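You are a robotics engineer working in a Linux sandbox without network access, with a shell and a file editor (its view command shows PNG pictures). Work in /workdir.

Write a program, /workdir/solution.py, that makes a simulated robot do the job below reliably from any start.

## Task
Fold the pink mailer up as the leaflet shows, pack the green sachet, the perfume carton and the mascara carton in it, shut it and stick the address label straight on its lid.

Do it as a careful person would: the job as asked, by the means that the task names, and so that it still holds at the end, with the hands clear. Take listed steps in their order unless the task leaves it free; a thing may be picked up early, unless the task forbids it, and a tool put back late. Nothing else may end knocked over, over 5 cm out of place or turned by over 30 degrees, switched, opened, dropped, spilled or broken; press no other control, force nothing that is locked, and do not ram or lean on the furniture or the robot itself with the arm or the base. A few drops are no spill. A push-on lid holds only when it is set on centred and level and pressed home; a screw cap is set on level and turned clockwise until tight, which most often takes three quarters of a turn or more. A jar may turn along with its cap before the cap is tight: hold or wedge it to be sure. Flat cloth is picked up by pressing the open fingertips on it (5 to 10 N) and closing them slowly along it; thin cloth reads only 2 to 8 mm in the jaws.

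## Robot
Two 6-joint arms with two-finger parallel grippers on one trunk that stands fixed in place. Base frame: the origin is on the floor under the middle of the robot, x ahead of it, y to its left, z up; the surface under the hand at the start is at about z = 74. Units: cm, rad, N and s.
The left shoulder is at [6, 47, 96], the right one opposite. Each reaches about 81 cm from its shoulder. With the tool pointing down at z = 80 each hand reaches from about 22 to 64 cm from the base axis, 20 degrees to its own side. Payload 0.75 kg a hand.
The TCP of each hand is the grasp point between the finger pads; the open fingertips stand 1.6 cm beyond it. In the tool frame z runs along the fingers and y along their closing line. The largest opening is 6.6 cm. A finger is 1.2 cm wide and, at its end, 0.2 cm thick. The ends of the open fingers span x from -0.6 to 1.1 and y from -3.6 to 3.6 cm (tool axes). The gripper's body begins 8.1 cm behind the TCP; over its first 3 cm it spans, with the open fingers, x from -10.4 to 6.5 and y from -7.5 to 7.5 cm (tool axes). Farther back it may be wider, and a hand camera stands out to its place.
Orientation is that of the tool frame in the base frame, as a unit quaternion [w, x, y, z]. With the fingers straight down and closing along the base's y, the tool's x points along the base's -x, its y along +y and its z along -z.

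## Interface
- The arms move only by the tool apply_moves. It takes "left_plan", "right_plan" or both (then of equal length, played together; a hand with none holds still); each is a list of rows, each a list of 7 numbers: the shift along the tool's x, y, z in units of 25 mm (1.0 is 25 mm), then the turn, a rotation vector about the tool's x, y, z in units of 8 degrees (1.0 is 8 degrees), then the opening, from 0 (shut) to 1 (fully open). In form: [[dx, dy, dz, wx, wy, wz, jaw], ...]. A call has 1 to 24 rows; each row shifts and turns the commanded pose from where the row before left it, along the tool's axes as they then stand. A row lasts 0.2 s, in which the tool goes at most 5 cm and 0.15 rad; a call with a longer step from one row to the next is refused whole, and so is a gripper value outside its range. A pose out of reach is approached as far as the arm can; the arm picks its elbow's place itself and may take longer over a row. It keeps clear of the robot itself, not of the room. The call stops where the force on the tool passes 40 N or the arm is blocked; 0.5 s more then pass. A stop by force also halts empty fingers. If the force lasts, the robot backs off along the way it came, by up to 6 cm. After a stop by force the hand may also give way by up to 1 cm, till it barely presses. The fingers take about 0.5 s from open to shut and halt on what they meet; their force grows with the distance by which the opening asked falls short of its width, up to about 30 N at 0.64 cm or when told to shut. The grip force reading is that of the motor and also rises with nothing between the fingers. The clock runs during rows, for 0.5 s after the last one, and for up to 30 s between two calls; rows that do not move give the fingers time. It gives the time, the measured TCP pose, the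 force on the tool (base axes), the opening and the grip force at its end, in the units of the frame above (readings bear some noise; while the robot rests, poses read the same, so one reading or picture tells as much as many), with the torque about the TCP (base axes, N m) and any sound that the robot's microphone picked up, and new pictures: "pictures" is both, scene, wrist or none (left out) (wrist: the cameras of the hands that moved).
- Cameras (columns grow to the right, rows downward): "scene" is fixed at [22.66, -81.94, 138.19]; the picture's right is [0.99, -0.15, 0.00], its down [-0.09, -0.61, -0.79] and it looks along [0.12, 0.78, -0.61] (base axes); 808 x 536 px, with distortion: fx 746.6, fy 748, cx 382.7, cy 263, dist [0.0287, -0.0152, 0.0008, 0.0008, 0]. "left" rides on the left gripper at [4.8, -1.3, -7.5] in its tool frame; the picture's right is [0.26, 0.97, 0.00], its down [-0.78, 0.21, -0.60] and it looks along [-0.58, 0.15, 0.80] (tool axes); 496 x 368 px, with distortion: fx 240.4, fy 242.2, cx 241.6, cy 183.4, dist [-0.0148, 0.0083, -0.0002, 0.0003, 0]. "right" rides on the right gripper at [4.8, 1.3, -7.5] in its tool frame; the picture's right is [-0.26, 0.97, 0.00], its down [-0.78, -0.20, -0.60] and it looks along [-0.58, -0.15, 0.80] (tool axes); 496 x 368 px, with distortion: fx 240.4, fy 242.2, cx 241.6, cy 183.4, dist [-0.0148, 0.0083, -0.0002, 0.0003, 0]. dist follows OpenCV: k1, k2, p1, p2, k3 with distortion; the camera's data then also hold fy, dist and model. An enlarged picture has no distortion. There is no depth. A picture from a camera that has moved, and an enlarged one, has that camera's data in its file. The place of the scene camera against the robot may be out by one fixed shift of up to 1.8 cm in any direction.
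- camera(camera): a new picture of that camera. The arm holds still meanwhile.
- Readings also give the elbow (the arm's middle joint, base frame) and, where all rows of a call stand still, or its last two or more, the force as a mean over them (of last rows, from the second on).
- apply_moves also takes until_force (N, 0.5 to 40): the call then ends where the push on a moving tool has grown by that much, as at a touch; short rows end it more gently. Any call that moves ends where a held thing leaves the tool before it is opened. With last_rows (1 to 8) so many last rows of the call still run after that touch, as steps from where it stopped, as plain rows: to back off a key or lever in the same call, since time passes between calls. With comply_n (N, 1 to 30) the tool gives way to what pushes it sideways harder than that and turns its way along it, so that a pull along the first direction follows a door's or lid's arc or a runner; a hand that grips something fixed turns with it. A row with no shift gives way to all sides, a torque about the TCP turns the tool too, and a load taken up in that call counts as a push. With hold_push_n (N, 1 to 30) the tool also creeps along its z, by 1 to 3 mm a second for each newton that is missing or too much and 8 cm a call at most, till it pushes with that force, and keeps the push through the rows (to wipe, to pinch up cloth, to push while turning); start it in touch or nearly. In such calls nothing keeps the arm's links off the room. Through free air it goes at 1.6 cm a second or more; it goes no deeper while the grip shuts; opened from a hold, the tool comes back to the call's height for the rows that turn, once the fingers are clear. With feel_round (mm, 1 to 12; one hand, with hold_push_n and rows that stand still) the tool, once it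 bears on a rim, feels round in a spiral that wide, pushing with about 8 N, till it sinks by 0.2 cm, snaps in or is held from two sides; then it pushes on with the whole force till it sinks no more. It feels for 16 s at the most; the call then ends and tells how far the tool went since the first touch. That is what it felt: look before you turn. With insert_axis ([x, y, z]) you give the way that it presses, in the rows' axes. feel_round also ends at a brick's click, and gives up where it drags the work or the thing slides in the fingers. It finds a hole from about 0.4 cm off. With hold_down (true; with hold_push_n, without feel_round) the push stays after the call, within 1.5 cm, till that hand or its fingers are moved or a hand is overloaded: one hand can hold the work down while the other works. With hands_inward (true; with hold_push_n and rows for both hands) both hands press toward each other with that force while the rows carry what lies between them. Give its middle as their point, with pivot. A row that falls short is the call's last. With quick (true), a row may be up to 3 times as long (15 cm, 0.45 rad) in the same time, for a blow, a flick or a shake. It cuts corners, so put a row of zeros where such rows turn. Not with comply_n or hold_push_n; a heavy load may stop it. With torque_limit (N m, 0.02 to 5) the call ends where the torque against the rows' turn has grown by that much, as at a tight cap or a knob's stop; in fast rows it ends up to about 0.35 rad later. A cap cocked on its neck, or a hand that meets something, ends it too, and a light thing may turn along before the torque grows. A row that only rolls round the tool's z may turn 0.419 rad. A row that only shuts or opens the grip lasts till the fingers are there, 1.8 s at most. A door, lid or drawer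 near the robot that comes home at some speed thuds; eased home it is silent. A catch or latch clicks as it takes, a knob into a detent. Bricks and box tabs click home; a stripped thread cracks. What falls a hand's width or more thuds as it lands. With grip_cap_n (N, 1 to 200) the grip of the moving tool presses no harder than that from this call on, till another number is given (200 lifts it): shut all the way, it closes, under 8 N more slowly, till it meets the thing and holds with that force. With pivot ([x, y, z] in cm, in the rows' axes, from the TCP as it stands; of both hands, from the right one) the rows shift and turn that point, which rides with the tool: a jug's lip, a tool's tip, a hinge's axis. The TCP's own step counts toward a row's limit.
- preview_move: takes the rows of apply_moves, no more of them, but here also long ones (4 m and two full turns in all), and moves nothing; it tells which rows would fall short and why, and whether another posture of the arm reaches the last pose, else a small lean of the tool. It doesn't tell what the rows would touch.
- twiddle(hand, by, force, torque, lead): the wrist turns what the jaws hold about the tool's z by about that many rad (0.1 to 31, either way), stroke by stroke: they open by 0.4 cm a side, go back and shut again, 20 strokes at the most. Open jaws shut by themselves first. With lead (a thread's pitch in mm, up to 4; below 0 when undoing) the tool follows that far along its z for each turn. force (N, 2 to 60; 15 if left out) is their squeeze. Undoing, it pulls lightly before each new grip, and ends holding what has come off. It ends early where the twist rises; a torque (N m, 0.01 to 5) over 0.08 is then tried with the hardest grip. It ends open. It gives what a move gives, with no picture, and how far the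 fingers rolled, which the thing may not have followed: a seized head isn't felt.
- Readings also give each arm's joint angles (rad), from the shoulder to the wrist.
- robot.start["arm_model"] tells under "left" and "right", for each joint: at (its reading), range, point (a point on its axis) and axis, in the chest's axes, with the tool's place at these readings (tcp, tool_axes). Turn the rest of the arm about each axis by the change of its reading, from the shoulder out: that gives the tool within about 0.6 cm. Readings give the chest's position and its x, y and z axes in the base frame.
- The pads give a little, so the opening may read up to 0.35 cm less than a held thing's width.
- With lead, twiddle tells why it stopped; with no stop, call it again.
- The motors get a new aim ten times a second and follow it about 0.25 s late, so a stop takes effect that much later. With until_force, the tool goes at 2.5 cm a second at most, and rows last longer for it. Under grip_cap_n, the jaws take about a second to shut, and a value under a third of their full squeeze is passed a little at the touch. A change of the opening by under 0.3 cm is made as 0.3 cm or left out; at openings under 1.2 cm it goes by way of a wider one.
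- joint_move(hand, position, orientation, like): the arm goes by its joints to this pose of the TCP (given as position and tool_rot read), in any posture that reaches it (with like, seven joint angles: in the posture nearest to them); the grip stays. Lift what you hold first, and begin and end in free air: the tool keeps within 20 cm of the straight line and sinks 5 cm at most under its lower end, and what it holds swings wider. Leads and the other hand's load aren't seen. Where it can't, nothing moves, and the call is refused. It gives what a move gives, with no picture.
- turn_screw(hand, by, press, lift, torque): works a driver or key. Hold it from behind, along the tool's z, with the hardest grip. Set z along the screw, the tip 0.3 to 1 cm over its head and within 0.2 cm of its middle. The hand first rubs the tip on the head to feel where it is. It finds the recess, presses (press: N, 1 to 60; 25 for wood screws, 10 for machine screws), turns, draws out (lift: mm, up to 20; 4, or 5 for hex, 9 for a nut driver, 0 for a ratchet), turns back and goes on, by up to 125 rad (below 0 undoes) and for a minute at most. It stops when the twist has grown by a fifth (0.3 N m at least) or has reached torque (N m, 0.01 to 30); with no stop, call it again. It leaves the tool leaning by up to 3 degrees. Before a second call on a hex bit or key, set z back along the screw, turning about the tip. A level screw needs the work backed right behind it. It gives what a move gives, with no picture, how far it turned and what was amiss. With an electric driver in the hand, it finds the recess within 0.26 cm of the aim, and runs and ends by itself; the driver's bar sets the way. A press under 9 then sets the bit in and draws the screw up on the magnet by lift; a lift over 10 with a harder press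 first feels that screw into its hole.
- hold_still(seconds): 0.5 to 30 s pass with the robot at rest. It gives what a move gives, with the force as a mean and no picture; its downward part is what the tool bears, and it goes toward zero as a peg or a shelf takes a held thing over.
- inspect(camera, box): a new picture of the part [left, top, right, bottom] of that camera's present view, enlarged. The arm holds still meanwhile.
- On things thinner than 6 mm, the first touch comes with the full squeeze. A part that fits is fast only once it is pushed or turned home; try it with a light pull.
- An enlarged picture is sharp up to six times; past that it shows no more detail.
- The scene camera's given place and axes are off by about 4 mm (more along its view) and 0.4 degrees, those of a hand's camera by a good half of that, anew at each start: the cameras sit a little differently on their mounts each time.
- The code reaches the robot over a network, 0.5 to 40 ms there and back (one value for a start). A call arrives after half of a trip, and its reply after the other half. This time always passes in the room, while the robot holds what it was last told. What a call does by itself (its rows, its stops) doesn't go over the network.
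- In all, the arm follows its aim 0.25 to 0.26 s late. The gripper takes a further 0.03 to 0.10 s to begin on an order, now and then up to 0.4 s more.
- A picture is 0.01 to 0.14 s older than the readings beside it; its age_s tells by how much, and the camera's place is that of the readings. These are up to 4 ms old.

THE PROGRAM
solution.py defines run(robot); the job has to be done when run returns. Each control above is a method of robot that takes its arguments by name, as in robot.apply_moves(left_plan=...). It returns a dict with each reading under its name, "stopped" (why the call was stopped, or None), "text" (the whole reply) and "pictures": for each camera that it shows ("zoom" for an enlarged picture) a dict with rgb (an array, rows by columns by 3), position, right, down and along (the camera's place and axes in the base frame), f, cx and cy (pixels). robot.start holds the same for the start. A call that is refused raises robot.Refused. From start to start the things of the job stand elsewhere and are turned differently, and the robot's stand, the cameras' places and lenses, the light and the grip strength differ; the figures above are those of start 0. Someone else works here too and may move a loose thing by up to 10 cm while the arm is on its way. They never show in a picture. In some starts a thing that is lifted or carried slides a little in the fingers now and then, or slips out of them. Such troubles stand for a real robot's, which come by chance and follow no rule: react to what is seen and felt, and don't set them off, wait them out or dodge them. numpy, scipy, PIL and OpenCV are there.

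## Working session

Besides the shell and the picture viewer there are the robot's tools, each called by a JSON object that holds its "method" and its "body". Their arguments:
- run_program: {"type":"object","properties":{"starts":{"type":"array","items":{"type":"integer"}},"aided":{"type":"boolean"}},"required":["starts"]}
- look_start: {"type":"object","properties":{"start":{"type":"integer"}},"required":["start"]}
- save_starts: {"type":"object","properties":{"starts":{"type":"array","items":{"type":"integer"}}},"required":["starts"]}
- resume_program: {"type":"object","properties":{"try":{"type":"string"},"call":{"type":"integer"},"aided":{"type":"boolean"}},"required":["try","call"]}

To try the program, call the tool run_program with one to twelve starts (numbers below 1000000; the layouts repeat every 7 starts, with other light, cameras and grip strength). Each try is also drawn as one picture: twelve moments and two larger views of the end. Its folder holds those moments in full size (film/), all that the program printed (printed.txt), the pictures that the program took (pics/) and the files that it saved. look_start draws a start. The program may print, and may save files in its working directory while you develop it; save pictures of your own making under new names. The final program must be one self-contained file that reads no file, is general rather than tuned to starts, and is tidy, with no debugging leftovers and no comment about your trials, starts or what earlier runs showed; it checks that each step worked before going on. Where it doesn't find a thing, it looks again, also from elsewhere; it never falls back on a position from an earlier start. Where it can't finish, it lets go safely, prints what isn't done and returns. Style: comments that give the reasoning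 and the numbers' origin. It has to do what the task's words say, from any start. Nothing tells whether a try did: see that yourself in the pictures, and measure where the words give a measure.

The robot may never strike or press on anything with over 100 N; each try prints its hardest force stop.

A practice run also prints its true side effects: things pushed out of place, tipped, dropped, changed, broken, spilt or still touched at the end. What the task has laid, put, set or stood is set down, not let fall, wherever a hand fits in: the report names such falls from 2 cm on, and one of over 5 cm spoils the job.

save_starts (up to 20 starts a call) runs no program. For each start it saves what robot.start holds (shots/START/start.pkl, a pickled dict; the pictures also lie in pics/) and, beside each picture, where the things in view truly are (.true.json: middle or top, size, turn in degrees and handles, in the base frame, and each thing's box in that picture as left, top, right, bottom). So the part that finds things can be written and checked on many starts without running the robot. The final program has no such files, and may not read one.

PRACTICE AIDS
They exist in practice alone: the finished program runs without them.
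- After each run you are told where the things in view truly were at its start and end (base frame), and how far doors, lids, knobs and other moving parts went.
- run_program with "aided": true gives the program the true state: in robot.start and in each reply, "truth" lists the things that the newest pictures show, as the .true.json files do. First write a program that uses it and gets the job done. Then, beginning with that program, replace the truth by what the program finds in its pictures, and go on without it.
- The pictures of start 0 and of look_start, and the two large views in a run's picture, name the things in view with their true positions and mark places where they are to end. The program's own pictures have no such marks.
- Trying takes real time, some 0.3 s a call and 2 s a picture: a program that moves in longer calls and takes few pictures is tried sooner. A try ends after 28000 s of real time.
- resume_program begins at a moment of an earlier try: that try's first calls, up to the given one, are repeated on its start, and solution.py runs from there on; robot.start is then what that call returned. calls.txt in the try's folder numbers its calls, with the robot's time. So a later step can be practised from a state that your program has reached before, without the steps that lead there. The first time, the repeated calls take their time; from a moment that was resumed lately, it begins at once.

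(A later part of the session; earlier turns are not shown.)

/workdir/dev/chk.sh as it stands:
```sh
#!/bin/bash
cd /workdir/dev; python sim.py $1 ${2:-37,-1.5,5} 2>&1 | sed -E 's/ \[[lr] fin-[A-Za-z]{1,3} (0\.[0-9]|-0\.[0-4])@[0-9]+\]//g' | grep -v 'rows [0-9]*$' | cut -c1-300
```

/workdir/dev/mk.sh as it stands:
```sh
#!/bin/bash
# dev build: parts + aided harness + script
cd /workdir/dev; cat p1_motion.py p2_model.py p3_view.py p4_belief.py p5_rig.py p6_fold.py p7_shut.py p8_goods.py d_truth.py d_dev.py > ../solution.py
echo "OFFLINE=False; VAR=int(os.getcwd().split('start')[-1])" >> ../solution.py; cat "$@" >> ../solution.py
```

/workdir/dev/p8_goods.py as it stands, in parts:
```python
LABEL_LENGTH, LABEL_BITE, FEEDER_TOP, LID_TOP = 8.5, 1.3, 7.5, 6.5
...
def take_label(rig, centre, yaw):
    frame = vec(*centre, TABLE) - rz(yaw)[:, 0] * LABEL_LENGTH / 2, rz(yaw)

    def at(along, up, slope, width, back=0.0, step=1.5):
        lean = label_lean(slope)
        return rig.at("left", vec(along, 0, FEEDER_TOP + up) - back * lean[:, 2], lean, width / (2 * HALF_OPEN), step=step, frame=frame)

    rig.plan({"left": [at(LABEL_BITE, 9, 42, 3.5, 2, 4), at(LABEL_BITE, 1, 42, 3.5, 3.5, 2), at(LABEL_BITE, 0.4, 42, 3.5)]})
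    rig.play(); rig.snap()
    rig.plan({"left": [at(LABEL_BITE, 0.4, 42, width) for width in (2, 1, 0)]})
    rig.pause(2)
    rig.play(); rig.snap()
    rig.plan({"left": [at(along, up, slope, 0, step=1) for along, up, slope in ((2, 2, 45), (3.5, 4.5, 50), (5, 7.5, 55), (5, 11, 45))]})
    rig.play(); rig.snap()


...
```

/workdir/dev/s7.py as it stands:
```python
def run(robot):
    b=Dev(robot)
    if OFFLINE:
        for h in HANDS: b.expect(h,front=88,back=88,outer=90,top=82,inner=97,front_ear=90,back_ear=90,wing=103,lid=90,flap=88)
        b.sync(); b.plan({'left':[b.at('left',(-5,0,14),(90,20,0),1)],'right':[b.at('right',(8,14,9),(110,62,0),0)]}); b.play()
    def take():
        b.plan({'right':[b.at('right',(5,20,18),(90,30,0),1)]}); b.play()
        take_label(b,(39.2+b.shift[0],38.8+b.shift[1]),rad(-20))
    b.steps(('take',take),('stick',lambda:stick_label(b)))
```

{"method": "resume_program", "body": {"try": "057_start1", "call": 214, "aided": true}}

```text
start 1: the program ran to its end; ended at 520 s after 30 calls; force stops 0; side effects: none; picture: runs/060_start1/film.png
truly, at the start (base frame, cm): pink mailer middle [35.0, -4.4, 74.1], turned -60.0 degrees; green sachet middle [48.2, -32.6, 78.4], turned -91.0 degrees; pink mailer inside top [35.4, -4.2, 74.3], turned -60.0 degrees; perfume carton middle [40.7, -32.4, 77.2], turned -89.0 degrees; mascara carton middle [33.2, -32.3, 77.2], turned -83.0 degrees; address label middle [39.2, 38.8, 81.5], turned -110.0 degrees; sample block middle [40.2, -32.4, 75.2], turned -91.0 degrees; pink mailer left outer wall middle [28.8, 6.4, 74.1], turned to -0.0 degrees (shut 90.0, open 0.0); pink mailer right inner wall middle [44.7, -21.3, 74.1], turned to 0.0 degrees (shut 90.0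, open 0.0); pink mailer left back ear middle [36.9, 9.9, 74.1], turned to 0.0 degrees (shut 90.0, open 0.0); pink mailer right wall top middle [43.0, -18.3, 74.1], turned to 0.0 degrees (shut 90.0, open 0.0); pink mailer back wall middle [42.7, 0.0, 74.1], turned to -0.0 degrees (shut 90.0, open 0.0); pink mailer right front ear middle [33.2, -18.7, 74.1], turned to -0.0 degrees (shut 90.0, open 0.0); pink mailer left wall top middle [27.1, 9.5, 74.1], turned to 0.0 degrees (shut 90.0, open 0.0); pink mailer right outer wall middle [41.3, -15.3, 74.1], turned to -0.0 degrees (shut 90.0, open 0.0); pink mailer left front ear middle [21.8, 1.3, 74.1], turned to -0.0 degrees (shut 90.0, open 0.0)
truly, at the end (base frame, cm): pink mailer middle [36.3, 0.8, 74.1], turned -98.0 degrees; green sachet middle [48.2, -32.6, 78.4], turned -91.0 degrees; perfume carton middle [40.7, -32.4, 77.2], turned -89.0 degrees; mascara carton middle [33.2, -32.3, 77.2], turned -83.0 degrees; address label middle [39.2, 38.8, 81.5], turned -110.0 degrees; pink mailer right wall top middle [35.0, -8.1, 80.5], turned to 82.3 degrees (shut 90.0, open 0.0); pink mailer lid middle [36.3, 0.8, 80.2], turned to 91.5 degrees (shut 90.0, open 0.0); pink mailer right lid wing middle [35.3, -6.8, 78.0], turned to 103.1 degrees (shut 90.0, open 0.0); pink mailer right inner wall middle [35.1, -7.7, 77.4], turned to 97.0 degrees (shut 90.0, open 0.0); pink mailer right front ear middle [31.9, -7.7, 77.2], turned to 89.5 degrees (shut 90.0, open 0.0); pink mailer right outer wall middle [35.0, -8.4, 77.3], turned to 89.6 degrees (shut 90.0, open 0.0); pink mailer front wall middle [30.6, 1.6, 77.3], turned to 89.4 degrees (shut 90.0, open 0.0); pink mailer tuck flap middle [30.9, 1.6, 77.2], turned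 to 88.1 degrees (shut 90.0, open 0.0); pink mailer left wall top middle [37.5, 9.8, 80.5], turned to 81.6 degrees (shut 90.0, open 0.0); pink mailer left front ear middle [34.3, 10.2, 77.2], turned to 89.5 degrees (shut 90.0, open 0.0); pink mailer back wall middle [41.8, 0.1, 77.3], turned to 90.9 degrees (shut 90.0, open 0.0)
truly, parts that move: pink mailer left outer wall turns from 90 (shut) to 0 (open) degrees: -0 at the start, -0 to 89.6 on the way, 89.6 at the end; pink mailer right inner wall turns from 90 (shut) to 0 (open) degrees: 0 at the start, 0 to 97 on the way, 97 at the end; pink mailer left back ear turns from 90 (shut) to 0 (open) degrees: 0 at the start, 0 to 0 on the way, 0 at the end; pink mailer right wall top turns from 90 (shut) to 0 (open) degrees: 0 at the start, 0 to 82.3 on the way, 82.3 at the end; pink mailer back wall turns from 90 (shut) to 0 (open) degrees: -0 at the start, -0 to 90.9 on the way, 90.9 at the end; pink mailer right front ear turns from 90 (shut) to 0 (open) degrees: -0 at the start, -0 to 89.5 on the way, 89.5 at the end; pink mailer left wall top turns from 90 (shut) to 0 (open) degrees: 0 at the start, 0 to 81.6 on the way, 81.6 at the end; pink mailer right outer wall turns from 90 (shut) to 0 (open) degrees: -0 at the start, -0 to 89.6 on the way, 89.6 at the end
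 36.0 0.3 -7.4
217 486.1 l -5.0 38.6 8.1 F 1 2 1 w3.4/0;  | 36.0 0.3 -7.4
    address label ([39.4, 38.8, 81.1], -110.0, 4, [6.0, 8.5, 0.0], [80.4, 81.8]) tip [37.   39.17 82.12]
219 488.0  | 36.0 0.3 -7.4
    address label ([39.2, 38.8, 81.5], -110.0, 0, [6.0, 8.5, 0.0], [81.3, 81.6]) tip [37.01 39.05 82.04]
221 491.2 l -1.4 38.0 18.8 F 5 2 -2 w0.0/19;  | 36.0 0.3 -7.4
    address label ([39.2, 38.8, 81.5], -110.0, 1, [6.0, 8.5, 0.0], [81.4, 81.6]) tip [40.51 38.11 92.76]
== mark take call 222 t 491.2
223 494.6 l -0.4 -1.6 13.5 F 1 -0 3 w0.0/19;  | 36.0 0.3 -7.5
    address label ([39.2, 38.8, 81.5], -110.0, 1, [6.0, 8.5, 0.0], [81.4, 81.6]) tip [36.15 -1.27 87.49]
225 496.5 l -1.8 -1.6 9.4 F 1 -0 2 w0.0/18;  | 36.0 0.3 -7.5
    address label ([39.2, 38.8, 81.5], -110.0, 1, [6.0, 8.5, 0.0], [81.4, 81.6]) tip [34.69 -1.14 83.38]
227 501.2 r 3.3 2.1 6.5 F 1 3 12 w0.0/19;  | 36.0 0.5 -7.6
    address label ([39.2, 38.8, 81.5], -110.0, 1, [6.0, 8.5, 0.0], [81.4, 81.6]) tip [34.41 -1.22 83.26]
229 502.6 l -2.3 -1.7 9.1 F 3 -3 -4 w1.4/0;  | 36.0 0.5 -7.6
    address label ([39.2, 38.8, 81.5], -110.0, 1, [6.0, 8.5, 0.0], [81.4, 81.6]) tip [34.24 -1.18 83.06]
231 503.8 l -3.3 -1.7 9.1 F 6 -5 -4 w1.4/0;  | 36.0 0.5 -7.6
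    address label ([39.2, 38.8, 81.5], -110.0, 1, [6.0, 8.5, 0.0], [81.4, 81.6]) tip [33.2  -0.99 83.06]
233 505.0 l -5.0 -1.8 8.9 F 4 -4 -5 w1.4/0;  | 36.0 0.5 -7.6
    address label ([39.2, 38.8, 81.5], -110.0, 1, [6.0, 8.5, 0.0], [81.4, 81.6]) tip [31.51 -0.81 82.93]
235 506.4 l -7.0 -1.8 9.3 F 5 -3 -3 w1.4/0;  | 36.0 0.5 -7.6
    address label ([39.2, 38.8, 81.5], -110.0, 1, [6.0, 8.5, 0.0], [81.4, 81.6]) tip [29.59 -0.56 83.29]
237 510.6 l -10.7 7.9 16.2 F 3 -3 -4 w1.4/0; r 2.8 4.0 6.5 F 0 4 14 w0.0/19;  | 36.1 0.6 -7.6
    address label ([39.2, 38.8, 81.5], -110.0, 1, [6.0, 8.5, 0.0], [81.4, 81.6]) tip [27.14  9.51 90.19]
239 514.3 r -0.1 3.9 6.4 F -2 3 14 w0.0/18;  | 36.1 0.7 -7.7
    address label ([39.2, 38.8, 81.5], -110.0, 1, [6.0, 8.5, 0.0], [81.4, 81.6]) tip [27.1   9.57 90.13]
241 517.9 r -2.8 4.1 6.2 F -0 1 12 w0.0/18;  | 36.1 0.7 -7.8
    address label ([39.2, 38.8, 81.5], -110.0, 1, [6.0, 8.5, 0.0], [81.4, 81.6]) tip [27.11  9.56 90.21]
243 519.7 r -2.8 5.0 15.2 F 3 -6 -2 w0.0/19; F=89 B=91 Lid=92 Flap=88 Lo?90 Lt=82 Li?98 Lfe=90 Lbe?90 Lw?103 Ro=90 Rt=82 Ri=97 Rfe=90 Rbe?90 Rw=103 | 36.3 0.8 -7.7
    address label ([39.2, 38.8, 81.5], -110.0, 1, [6.0, 8.5, 0.0], [81.4, 81.6]) tip [27.11  9.56 90.21]
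== mark stick call 244 t 519.7
```

```bash
cd /workdir/dev; python - <<'E'
s=open('p8_goods.py').read()
s=s.replace("[at(LABEL_BITE, 9, 42, 3.5, 2, 4), at(LABEL_BITE, 1, 42, 3.5, 3.5, 2), at(LABEL_BITE, 0.4, 42, 3.5)]","[at(-0.5, 8, 42, 5, 0, 4), at(-0.5, 0.1, 42, 5, 0, 2), at(LABEL_BITE, 0.1, 42, 5)]")
s=s.replace("[at(LABEL_BITE, 0.4, 42, width) for width in (2, 1, 0)]","[at(LABEL_BITE, 0.4, 42, width) for width in (3.5, 2, 1, 0)]")
open('p8_goods.py','w').write(s)
E
./chk.sh s7.py 36,.3,-7.5;./mk.sh s7.py
```

```text
take_label:19 rows 25 [l fin-feeder -0.4@24]
take_label:22 rows 6 [l fin-feeder -0.3@0]
take_label:24 rows 13 [l fin-feeder 0.7@0]
== take t 17
stick_label:51 rows 3 [l fin-Flap 0.6@2]
stick_label:51 rows 3 [l fin-Flap 0.7@0]
stick_label:51 rows 4 [l q46 0.8@3]
== stick t 44
```

{"method": "resume_program", "body": {"try": "057_start1", "call": 214, "aided": true}}

```text
start 1: the program ran to its end; ended at 520 s after 30 calls; force stops 0; side effects: none; picture: runs/061_start1/film.png
truly, at the start (base frame, cm): pink mailer middle [35.0, -4.4, 74.1], turned -60.0 degrees; green sachet middle [48.2, -32.6, 78.4], turned -91.0 degrees; pink mailer inside top [35.4, -4.2, 74.3], turned -60.0 degrees; perfume carton middle [40.7, -32.4, 77.2], turned -89.0 degrees; mascara carton middle [33.2, -32.3, 77.2], turned -83.0 degrees; address label middle [39.2, 38.8, 81.5], turned -110.0 degrees; sample block middle [40.2, -32.4, 75.2], turned -91.0 degrees; pink mailer left outer wall middle [28.8, 6.4, 74.1], turned to -0.0 degrees (shut 90.0, open 0.0); pink mailer right inner wall middle [44.7, -21.3, 74.1], turned to 0.0 degrees (shut 90.0, open 0.0); pink mailer left back ear middle [36.9, 9.9, 74.1], turned to 0.0 degrees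 (shut 90.0, open 0.0); pink mailer right wall top middle [43.0, -18.3, 74.1], turned to 0.0 degrees (shut 90.0, open 0.0); pink mailer back wall middle [42.7, 0.0, 74.1], turned to -0.0 degrees (shut 90.0, open 0.0); pink mailer right front ear middle [33.2, -18.7, 74.1], turned to -0.0 degrees (shut 90.0, open 0.0); pink mailer left wall top middle [27.1, 9.5, 74.1], turned to 0.0 degrees (shut 90.0, open 0.0); pink mailer right outer wall middle [41.3, -15.3, 74.1], turned to -0.0 degrees (shut 90.0, open 0.0); pink mailer left front ear middle [21.8, 1.3, 74.1], turned to -0.0 degrees (shut 90.0, open 0.0)
truly, at the end (base frame, cm): pink mailer middle [36.4, 0.8, 74.1], turned -98.0 degrees; green sachet middle [48.2, -32.6, 78.4], turned -91.0 degrees; perfume carton middle [40.7, -32.4, 77.2], turned -89.0 degrees; mascara carton middle [33.2, -32.3, 77.2], turned -83.0 degrees; address label middle [36.3, -0.1, 80.4], turned -99.0 degrees; pink mailer right wall top middle [35.1, -8.1, 80.5], turned to 82.3 degrees (shut 90.0, open 0.0); pink mailer lid middle [36.4, 0.8, 80.2], turned to 91.5 degrees (shut 90.0, open 0.0); pink mailer right lid wing middle [35.4, -6.8, 78.0], turned to 103.1 degrees (shut 90.0, open 0.0); pink mailer right inner wall middle [35.2, -7.7, 77.4], turned to 97.0 degrees (shut 90.0, open 0.0); pink mailer right front ear middle [32.0, -7.6, 77.2], turned to 89.5 degrees (shut 90.0, open 0.0); pink mailer right outer wall middle [35.1, -8.4, 77.3], turned to 89.6 degrees (shut 90.0, open 0.0); pink mailer front wall middle [30.8, 1.6, 77.3], turned to 89.4 degrees (shut 90.0, open 0.0); pink mailer tuck flap middle [31.1, 1.6, 77.2], turned to 88.1 degrees (shut 90.0, open 0.0); pink mailer left wall top middle [37.7, 9.8, 80.5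], turned to 81.6 degrees (shut 90.0, open 0.0); pink mailer left front ear middle [34.5, 10.2, 77.2], turned to 89.5 degrees (shut 90.0, open 0.0); pink mailer back wall middle [41.9, 0.0, 77.3], turned to 90.9 degrees (shut 90.0, open 0.0)
truly, parts that move: pink mailer left outer wall turns from 90 (shut) to 0 (open) degrees: -0 at the start, -0 to 89.6 on the way, 89.6 at the end; pink mailer right inner wall turns from 90 (shut) to 0 (open) degrees: 0 at the start, 0 to 97 on the way, 97 at the end; pink mailer left back ear turns from 90 (shut) to 0 (open) degrees: 0 at the start, 0 to 0 on the way, 0 at the end; pink mailer right wall top turns from 90 (shut) to 0 (open) degrees: 0 at the start, 0 to 82.3 on the way, 82.3 at the end; pink mailer back wall turns from 90 (shut) to 0 (open) degrees: -0 at the start, -0 to 91 on the way, 90.9 at the end; pink mailer right front ear turns from 90 (shut) to 0 (open) degrees: -0 at the start, -0 to 89.5 on the way, 89.5 at the end; pink mailer left wall top turns from 90 (shut) to 0 (open) degrees: 0 at the start, 0 to 81.6 on the way, 81.6 at the end; pink mailer right outer wall turns from 90 (shut) to 0 (open) degrees: -0 at the start, -0 to 89.6 on the way, 89.6 at the end
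4.8 38.8 7.8 F -4 -1 3 w5.1/0;  | 36.0 0.3 -7.4
    address label ([39.2, 38.8, 81.5], -110.0, 0, [6.0, 8.5, 0.0], [81.4, 81.6]) tip [37.2  39.31 81.83]
219 488.4 l -4.7 38.7 8.4 F 1 2 0 w0.0/24;  | 36.0 0.3 -7.4
    address label ([39.4, 38.7, 82.5], -109.0, 2, [6.0, 8.5, 0.0], [81.5, 83.5]) tip [37.31 39.26 82.37]
221 491.6 l -1.3 38.1 18.7 F 6 2 -2 w0.0/24;  | 36.0 0.3 -7.4
    address label ([41.7, 37.9, 90.8], -110.0, 49, [6.0, 8.5, 0.0], [87.6, 94.0]) tip [40.56 38.13 92.73]
== mark take call 222 t 491.6
223 495.0 l -0.4 -1.6 13.5 F 1 -0 3 w0.0/24;  | 36.0 0.3 -7.5
    address label ([37.3, -1.0, 85.2], -97.0, 51, [6.0, 8.5, 0.0], [82.0, 88.5]) tip [36.11 -1.34 87.49]
225 496.8 l -2.0 -1.6 9.3 F 2 -1 3 w0.0/24;  | 36.0 0.3 -7.5
    address label ([36.7, -0.9, 82.5], -97.0, 24, [6.0, 8.5, 0.0], [80.6, 84.4]) tip [34.54 -1.08 83.31]
227 501.5 r 3.4 2.0 6.7 F 1 2 12 w0.0/19;  | 36.0 0.4 -7.5
    address label ([36.6, -0.8, 82.3], -97.0, 36, [6.0, 8.5, 0.0], [80.4, 84.2]) tip [34.55 -1.01 83.19]
229 502.9 l -2.0 -1.5 9.0 F 3 -2 -4 w1.4/0;  | 36.0 0.4 -7.7
    address label ([36.3, -0.7, 82.0], -98.0, 26, [6.0, 8.5, 0.0], [80.4, 83.6]) tip [34.58 -0.93 82.99]
231 504.1 l -3.4 -1.7 9.0 F 4 -4 -5 w1.4/0;  | 36.0 0.4 -7.7
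    address label ([36.1, -0.7, 81.6], -98.0, 17, [6.0, 8.5, 0.0], [80.4, 82.8]) tip [33.15 -0.98 83.04]
233 505.3 l -5.0 -1.7 8.9 F 5 -4 -5 w1.4/0;  | 36.0 0.4 -7.7
    address label ([35.9, -0.6, 80.6], -98.0, 0, [6.0, 8.5, 0.0], [80.3, 81.0]) tip [31.56 -0.74 82.87]
235 506.7 l -7.0 -1.7 9.3 F 3 -4 -6 w1.4/0;  | 36.0 0.4 -7.7
    address label ([35.9, -0.6, 80.6], -98.0, 1, [6.0, 8.5, 0.0], [80.2, 81.0]) tip [29.51 -0.49 83.34]
237 510.9 l -10.7 8.0 16.0 F 3 -3 -5 w1.4/0; r 2.9 4.0 6.5 F -2 3 14 w0.0/19;  | 36.2 0.6 -7.9
    address label ([36.1, -0.4, 80.4], -98.0, 2, [6.0, 8.5, 0.0], [80.2, 80.6]) tip [27.17  9.65 90.  ]
239 514.6 r 0.1 4.0 6.4 F 1 2 14 w0.0/19;  | 36.3 0.7 -7.8
    address label ([36.2, -0.3, 80.4], -98.0, 2, [6.0, 8.5, 0.0], [80.2, 80.6]) tip [27.22  9.69 90.  ]
241 518.2 r -2.7 3.9 6.3 F 1 2 13 w0.0/19;  | 36.4 0.8 -8.2
    address label ([36.3, -0.2, 80.4], -99.0, 2, [6.0, 8.5, 0.0], [80.2, 80.6]) tip [27.18  9.73 90.01]
243 520.0 r -2.9 5.0 15.3 F 4 -5 -3 w0.0/19; F=89 B=91 Lid=92 Flap=88 Lo?90 Lt=82 Li?98 Lfe=90 Lbe?90 Lw?103 Ro=90 Rt=82 Ri=97 Rfe=90 Rbe?90 Rw=103 | 36.4 0.8 -7.9
    address label ([36.3, -0.1, 80.4], -99.0, 2, [6.0, 8.5, 0.0], [80.2, 80.6]) tip [27.18  9.73 90.01]
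== mark stick call 244 t 520.0
```

```bash
cd /workdir; ls dev; wc -l dev/p*.py dev/d_dev.py dev/s*.py
```

```text
Bf.pkl
_s.py
base0.py
cal.pkl
chk.sh
clr.py
d_dev.py
d_truth.py
e1.py
e2.py
e3.py
e4.py
e5.py
e6.py
exp0.py
exp1.py
kin.py
lib.py
m.png
m1.png
m2.png
mk.sh
mont.py
p1_motion.py
p2_model.py
p3_view.py
p4_belief.py
p5_rig.py
p6_fold.py
p6_topfirst.bak
p7_shut.py
p8_goods.py
q.py
r_cal.py
rect.png
s1.py
s2.py
s3.py
s4.py
s5.py
s6.py
s7.py
sim.py
t1.py
t10.py
t11.py
t12.py
t13.py
t2.py
t3.py
t4.py
t5.py
t6.py
t7.py
t8.py
t9.py
v0.py
   99 dev/p1_motion.py
  134 dev/p2_model.py
   96 dev/p3_view.py
  165 dev/p4_belief.py
  157 dev/p5_rig.py
  414 dev/p6_fold.py
  123 dev/p7_shut.py
   59 dev/p8_goods.py
   88 dev/d_dev.py
    7 dev/s1.py
    3 dev/s2.py
    3 dev/s3.py
   11 dev/s4.py
    7 dev/s5.py
   10 dev/s6.py
    9 dev/s7.py
   63 dev/sim.py
 1448 total
```

```bash
cd /workdir/dev; cat p1_motion.py p2_model.py
```

```text
import re
from collections import namedtuple
from functools import partial
from itertools import product

import numpy as np
import cv2
from scipy.spatial.transform import Rotation

HANDS = ("left", "right")
TIP = np.array([0.33, 0, 1.65])     # midway between the fingertips, in the tool frame
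HALF_OPEN = 3.3     # half of the largest opening


def rotv(v):
    return cv2.Rodrigues(np.asarray(v, float))[0]


def logr(R):
    return Rotation.from_matrix(R).as_rotvec()


def rx(a):
    c, s = np.cos(a), np.sin(a)
    return np.array([[1, 0, 0], [0, c, -s], [0, s, c]])


def ry(a):
    c, s = np.cos(a), np.sin(a)
    return np.array([[c, 0, s], [0, 1, 0], [-s, 0, c]])


def rz(a):
    c, s = np.cos(a), np.sin(a)
    return np.array([[c, -s, 0], [s, c, 0], [0, 0, 1]])


rad, deg, norm = np.radians, np.degrees, np.linalg.norm
DOWN = np.diag([-1.0, 1.0, -1.0])


def vec(*a):
    return np.array(a, float)


def tool(azimuth, tilt, roll=0):
    """Fingers lean by tilt from straight down toward azimuth. With roll 0 the hand camera hangs
    underneath and the jaws close sideways; with roll +-90 one finger is below the other."""
    return rz(-rad(azimuth)) @ ry(-rad(tilt)) @ DOWN @ rz(-rad(roll))


SHOULDER = {"left": vec(6, 47, 96), "right": vec(6, -47, 96)}
SIDE = {"left": 1, "right": -1}
UPPER, FORE, HAND = vec(5.96, 0, 30), 30.0, 19.97
LOWEST, HIGHEST = vec(-3.03, -1.79, 0.3, -3.03, -1.81, -3.03), vec(3.03, 1.2, 3.08, 3.03, 2.17, 3.03)
STIFFNESS = vec(80, 260, 185, 37, 75, 37)
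LAG = vec(4, 11.5, 9.5, 3, 3, 5) * 1e-3
SAG = vec(0, 5.5, -1.5, 0, 0, 0) * 1e-3


def chain(hand, q):
    """TCP, tool axes, and each joint's point and axis, for angles counted the same way on both arms."""
    R = rz(q[0]); p = SHOULDER[hand]
    points, axes = [p, p], [R[:, 2], R[:, 1]]
    R = R @ ry(q[1]); p = p + R @ UPPER
    points.append(p); axes.append(R[:, 1])
    R = R @ ry(q[2]); p = p + FORE * R[:, 2]
    points += [p, p, p]; axes.append(R[:, 2])
    R = R @ rz(q[3]); axes.append(R[:, 1])
    R = R @ ry(q[4]); axes.append(R[:, 2])
    R = R @ rz(q[5])
    return p + HAND * R[:, 2], R, np.array(points), np.array(axes)


def joints(hand, p, R, near=None):
    """Elbow-up inverse of chain(). The arm stretches toward a wrist place that is out of its reach."""
    w = p - HAND * R[:, 2] - SHOULDER[hand]
    upper, crank = norm(UPPER), np.arctan2(UPPER[0], UPPER[2])
    c = (w @ w - upper ** 2 - FORE ** 2) / (2 * upper * FORE)
    bend, yaw = np.arccos(np.clip(c, -0.97, 0.99)), np.arctan2(w[1], w[0])
    lift = np.arctan2(np.hypot(w[0], w[1]), w[2]) - np.arctan2(FORE * np.sin(bend), upper + FORE * np.cos(bend)) - crank
    M = (rz(yaw) @ ry(lift + bend + crank)).T @ R
    a, b, c = np.arctan2(M[1, 2], M[0, 2]), np.arccos(np.clip(M[2, 2], -1, 1)), np.arctan2(M[2, 1], -M[2, 0])
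    q = vec(yaw, lift, bend + crank, a, b, c)
    if near is not None:
        other = q + vec(0, 0, 0, np.pi, -2 * b, np.pi)
        both = [near + (x - near + np.pi) % (2 * np.pi) - np.pi for x in (q, other)]
        q = min(both, key=lambda x: norm(x - near))
    return q


def read_joints(reply, hand):
    a, s = reply[hand + "_joint angles"], -SIDE[hand]
    return vec(s * a[0], a[1], a[3], s * a[4], a[5], s * a[6])


def read_pose(reply, hand):
    w, x, y, z = reply[hand + "_tool_rot"]
    return vec(*reply[hand + "_position"]), Rotation.from_quat([x, y, z, w]).as_matrix()


TABLE = 74.0
HALF = 0.15         # half of the card's thickness


def blank():
    """The die-cut as {name: (parent, hinge place, direction away from the hinge, outline)}.

    Flat coordinates in cm: u runs toward the lid, v to the left, from the middle of the floor.
    Every outline starts and ends on its own hinge."""
    def both(half):
        return half + [(u, -v) for u, v in half[::-1]]

    def along(half):
        return half + [(-u, v) for u, v in half[::-1]]

    panels = {
        "floor": (None, 0, (0, 0), [(-5.66, 9.31), (5.66, 9.31), (5.66, -9.31), (-5.66, -9.31)]),
        "front": ("floor", 5.66, (-1, 0), both([(-5.66, 8.98), (-11.9, 8.98)])),
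        "back": ("floor", 5.66, (1, 0), both([(5.66, 8.98), (11.97, 8.98)])),
        "lid": ("back", 11.97, (1, 0), both([(11.97, 8.18), (22.8, 8.18)])),
        "flap": ("lid", 22.8, (1, 0), both([(22.8, 7.7), (26.3, 7.7), (27.3, 7.43), (28.03, 6.7), (28.3, 5.7)])),
    }
    ear = [(5.9, 8.98), (5.9, 13.75), (6.35, 14.22), (10.05, 14.22), (11.45, 11.7), (11.65, 8.98)]
    wing = [(12.1, 8.18), (12.25, 8.9), (12.6, 9.8), (13.25, 10.8), (14.2, 11.8), (15.6, 12.85), (16.75, 13.55),
            (20.15, 13.55), (22.05, 8.18)]
    for hand, s in SIDE.items():
        for name, parent, hinge, outline in (
                ("outer", "floor", 9.31, along([(5.7, 9.31), (5.7, 15.64)])),
                ("top", hand + " outer", 15.64, along([(5.3, 15.64), (5.3, 16.33)])),
                ("inner", hand + " top", 16.33, along([(5.3, 16.33), (5.0, 22.33)])),
                ("front ear", "front", 8.98, [(-u, v) for u, v in ear]),
                ("back ear", "back", 8.98, ear),
                ("wing", "lid", 8.18, wing)):
            panels[hand + " " + name] = (parent, hinge, (0, s), [(u, s * v) for u, v in outline])
    return panels


PANELS = blank()
NAMES = list(PANELS)
INDEX = {name: i for i, name in enumerate(NAMES)}
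PARENT = [INDEX.get(PANELS[n][0]) for n in NAMES]
OUTLINE = [np.c_[PANELS[n][3], np.zeros(len(PANELS[n][3]))] for n in NAMES]
AWAY = np.array([(*PANELS[n][2], 0) for n in NAMES], float)
HINGE = AWAY * np.array([PANELS[n][1] for n in NAMES])[:, None]
UP = vec(0, 0, 1)
AXIS = np.cross(AWAY, UP)
CARRIES = np.eye(len(NAMES), dtype=bool)        # CARRIES[a, b]: turning hinge a moves panel b
for _i in range(1, len(NAMES)):
    CARRIES[:, _i] |= CARRIES[:, PARENT[_i]]


def inward_sides(outline):
    """Unit normals and offsets of an outline's sides: a point p is inside where normals @ p > offsets."""
    d = np.roll(outline, -1, 0) - outline
    n = np.cross(UP, d) / norm(d, axis=1)[:, None]
    n *= np.sign(n[0] @ (outline.mean(0) - outline[0]))
    return n, (n * outline).sum(1)


SIDES = [inward_sides(o) for o in OUTLINE]


def rim_samples(spacing=0.45):
    """Points along all rims: panel, place, outward normal and the hinge they lie on (0 for a cut edge)."""
    rows = []
    for i, outline in enumerate(OUTLINE):
        for a, b, n in zip(outline, np.roll(outline, -1, 0), SIDES[i][0]):
            count = max(1, int(norm(b - a) / spacing))
            for t in (np.arange(count) + 0.5) / count:
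                p = a + (b - a) * t
                crease = [j for j in range(1, len(NAMES)) if (j == i or PARENT[j] == i)
                          and abs((p - HINGE[j]) @ AWAY[j]) < 1e-6
                          and abs(p - (OUTLINE[j][0] + OUTLINE[j][-1]) / 2).max() < norm(OUTLINE[j][0] - OUTLINE[j][-1]) / 2]
                notch = NAMES[i] == "front" and p[0] < -11 and abs(p[1]) < 1.3
                tab = NAMES[i].endswith("inner") and abs(p[1]) > 22.2 and 1.6 < abs(p[0]) < 4.3
                if not notch and not tab:
                    rows.append((i, p, -n, crease[0] if crease else 0))
    for s in (1, -1):
        for e in (1, -1):
            for u in (2.2, 2.7, 3.2, 3.7):      # the four slots in the floor
                rows += [(0, vec(e * u, s * 8.4, 0), vec(0, s, 0), 0), (0, vec(e * u, s * 8.95, 0), vec(0, -s, 0), 0)]
            rows += [(0, vec(e * 1.8, s * 8.67, 0), vec(e, 0, 0), 0), (0, vec(e * 4.15, s * 8.67, 0), vec(-e, 0, 0), 0)]
    for a in (-0.9, -0.3, 0.3, 0.9):            # the thumb notch in the front wall
        d = vec(np.cos(a), np.sin(a), 0)
        rows.append((INDEX["front"], vec(-11.9, 0, 0) + 1.1 * d, -d, 0))
    return [np.array(column) for column in zip(*rows)]


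RIM_PANEL, RIM_POINT, RIM_OUT, RIM_CREASE = rim_samples()


def placed(state):
    """Each panel's rotation and shift from flat coordinates into the base frame.

    state holds the floor's x, y, yaw, lift, two tilts, and then the sixteen fold angles (rad)."""
    R, t = np.empty((len(NAMES), 3, 3)), np.empty((len(NAMES), 3))
    R[0] = rotv((state[4], state[5], 0)) @ rz(state[2])
    t[0] = state[0], state[1], TABLE + HALF + state[3]
    for i in range(1, len(NAMES)):
        p = PARENT[i]
        R[i] = R[p] @ rotv(AXIS[i] * state[5 + i])
        t[i] = t[p] + (R[p] - R[i]) @ HINGE[i]
    return R, t


def panel_index(hand, name):
    return INDEX[name if name in INDEX else hand + " " + name]


def locate(folds, panel, u, v, behind=0.0):
    """Where a point of the blank's left half gets to, and its panel's axes, in the mailer's frame.

    folds gives degrees by panel name. The point lies behind the card's middle plane by that much,
    toward the face that lay on the table."""
    i, p, R = panel_index("left", panel), vec(u, v, -behind), np.eye(3)
    while i:
        turn = rotv(AXIS[i] * rad(folds[NAMES[i].replace("left ", "")]))
        i, p, R = PARENT[i], HINGE[i] + turn @ (p - HINGE[i]), turn @ R
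    return p + HALF * UP, R


def hidden(R, t, eye, points, own):
    """Which points another panel hides from the eye."""
    blocked = np.zeros(len(points), bool)
    for i, (n, offset) in enumerate(SIDES):
        e, p = (eye - t[i]) @ R[i], (points - t[i]) @ R[i]
        side = np.sign(e[2])
        behind = np.nonzero((p[:, 2] * side < HALF - 0.04) & (own != i))[0]
        p = p[behind]
        hit = p + (e - p) * ((side * HALF - p[:, 2]) / (e[2] - p[:, 2] + 1e-9))[:, None]
        blocked[behind[(hit @ n.T > offset + 0.01).all(1)]] = True
    return blocked
```

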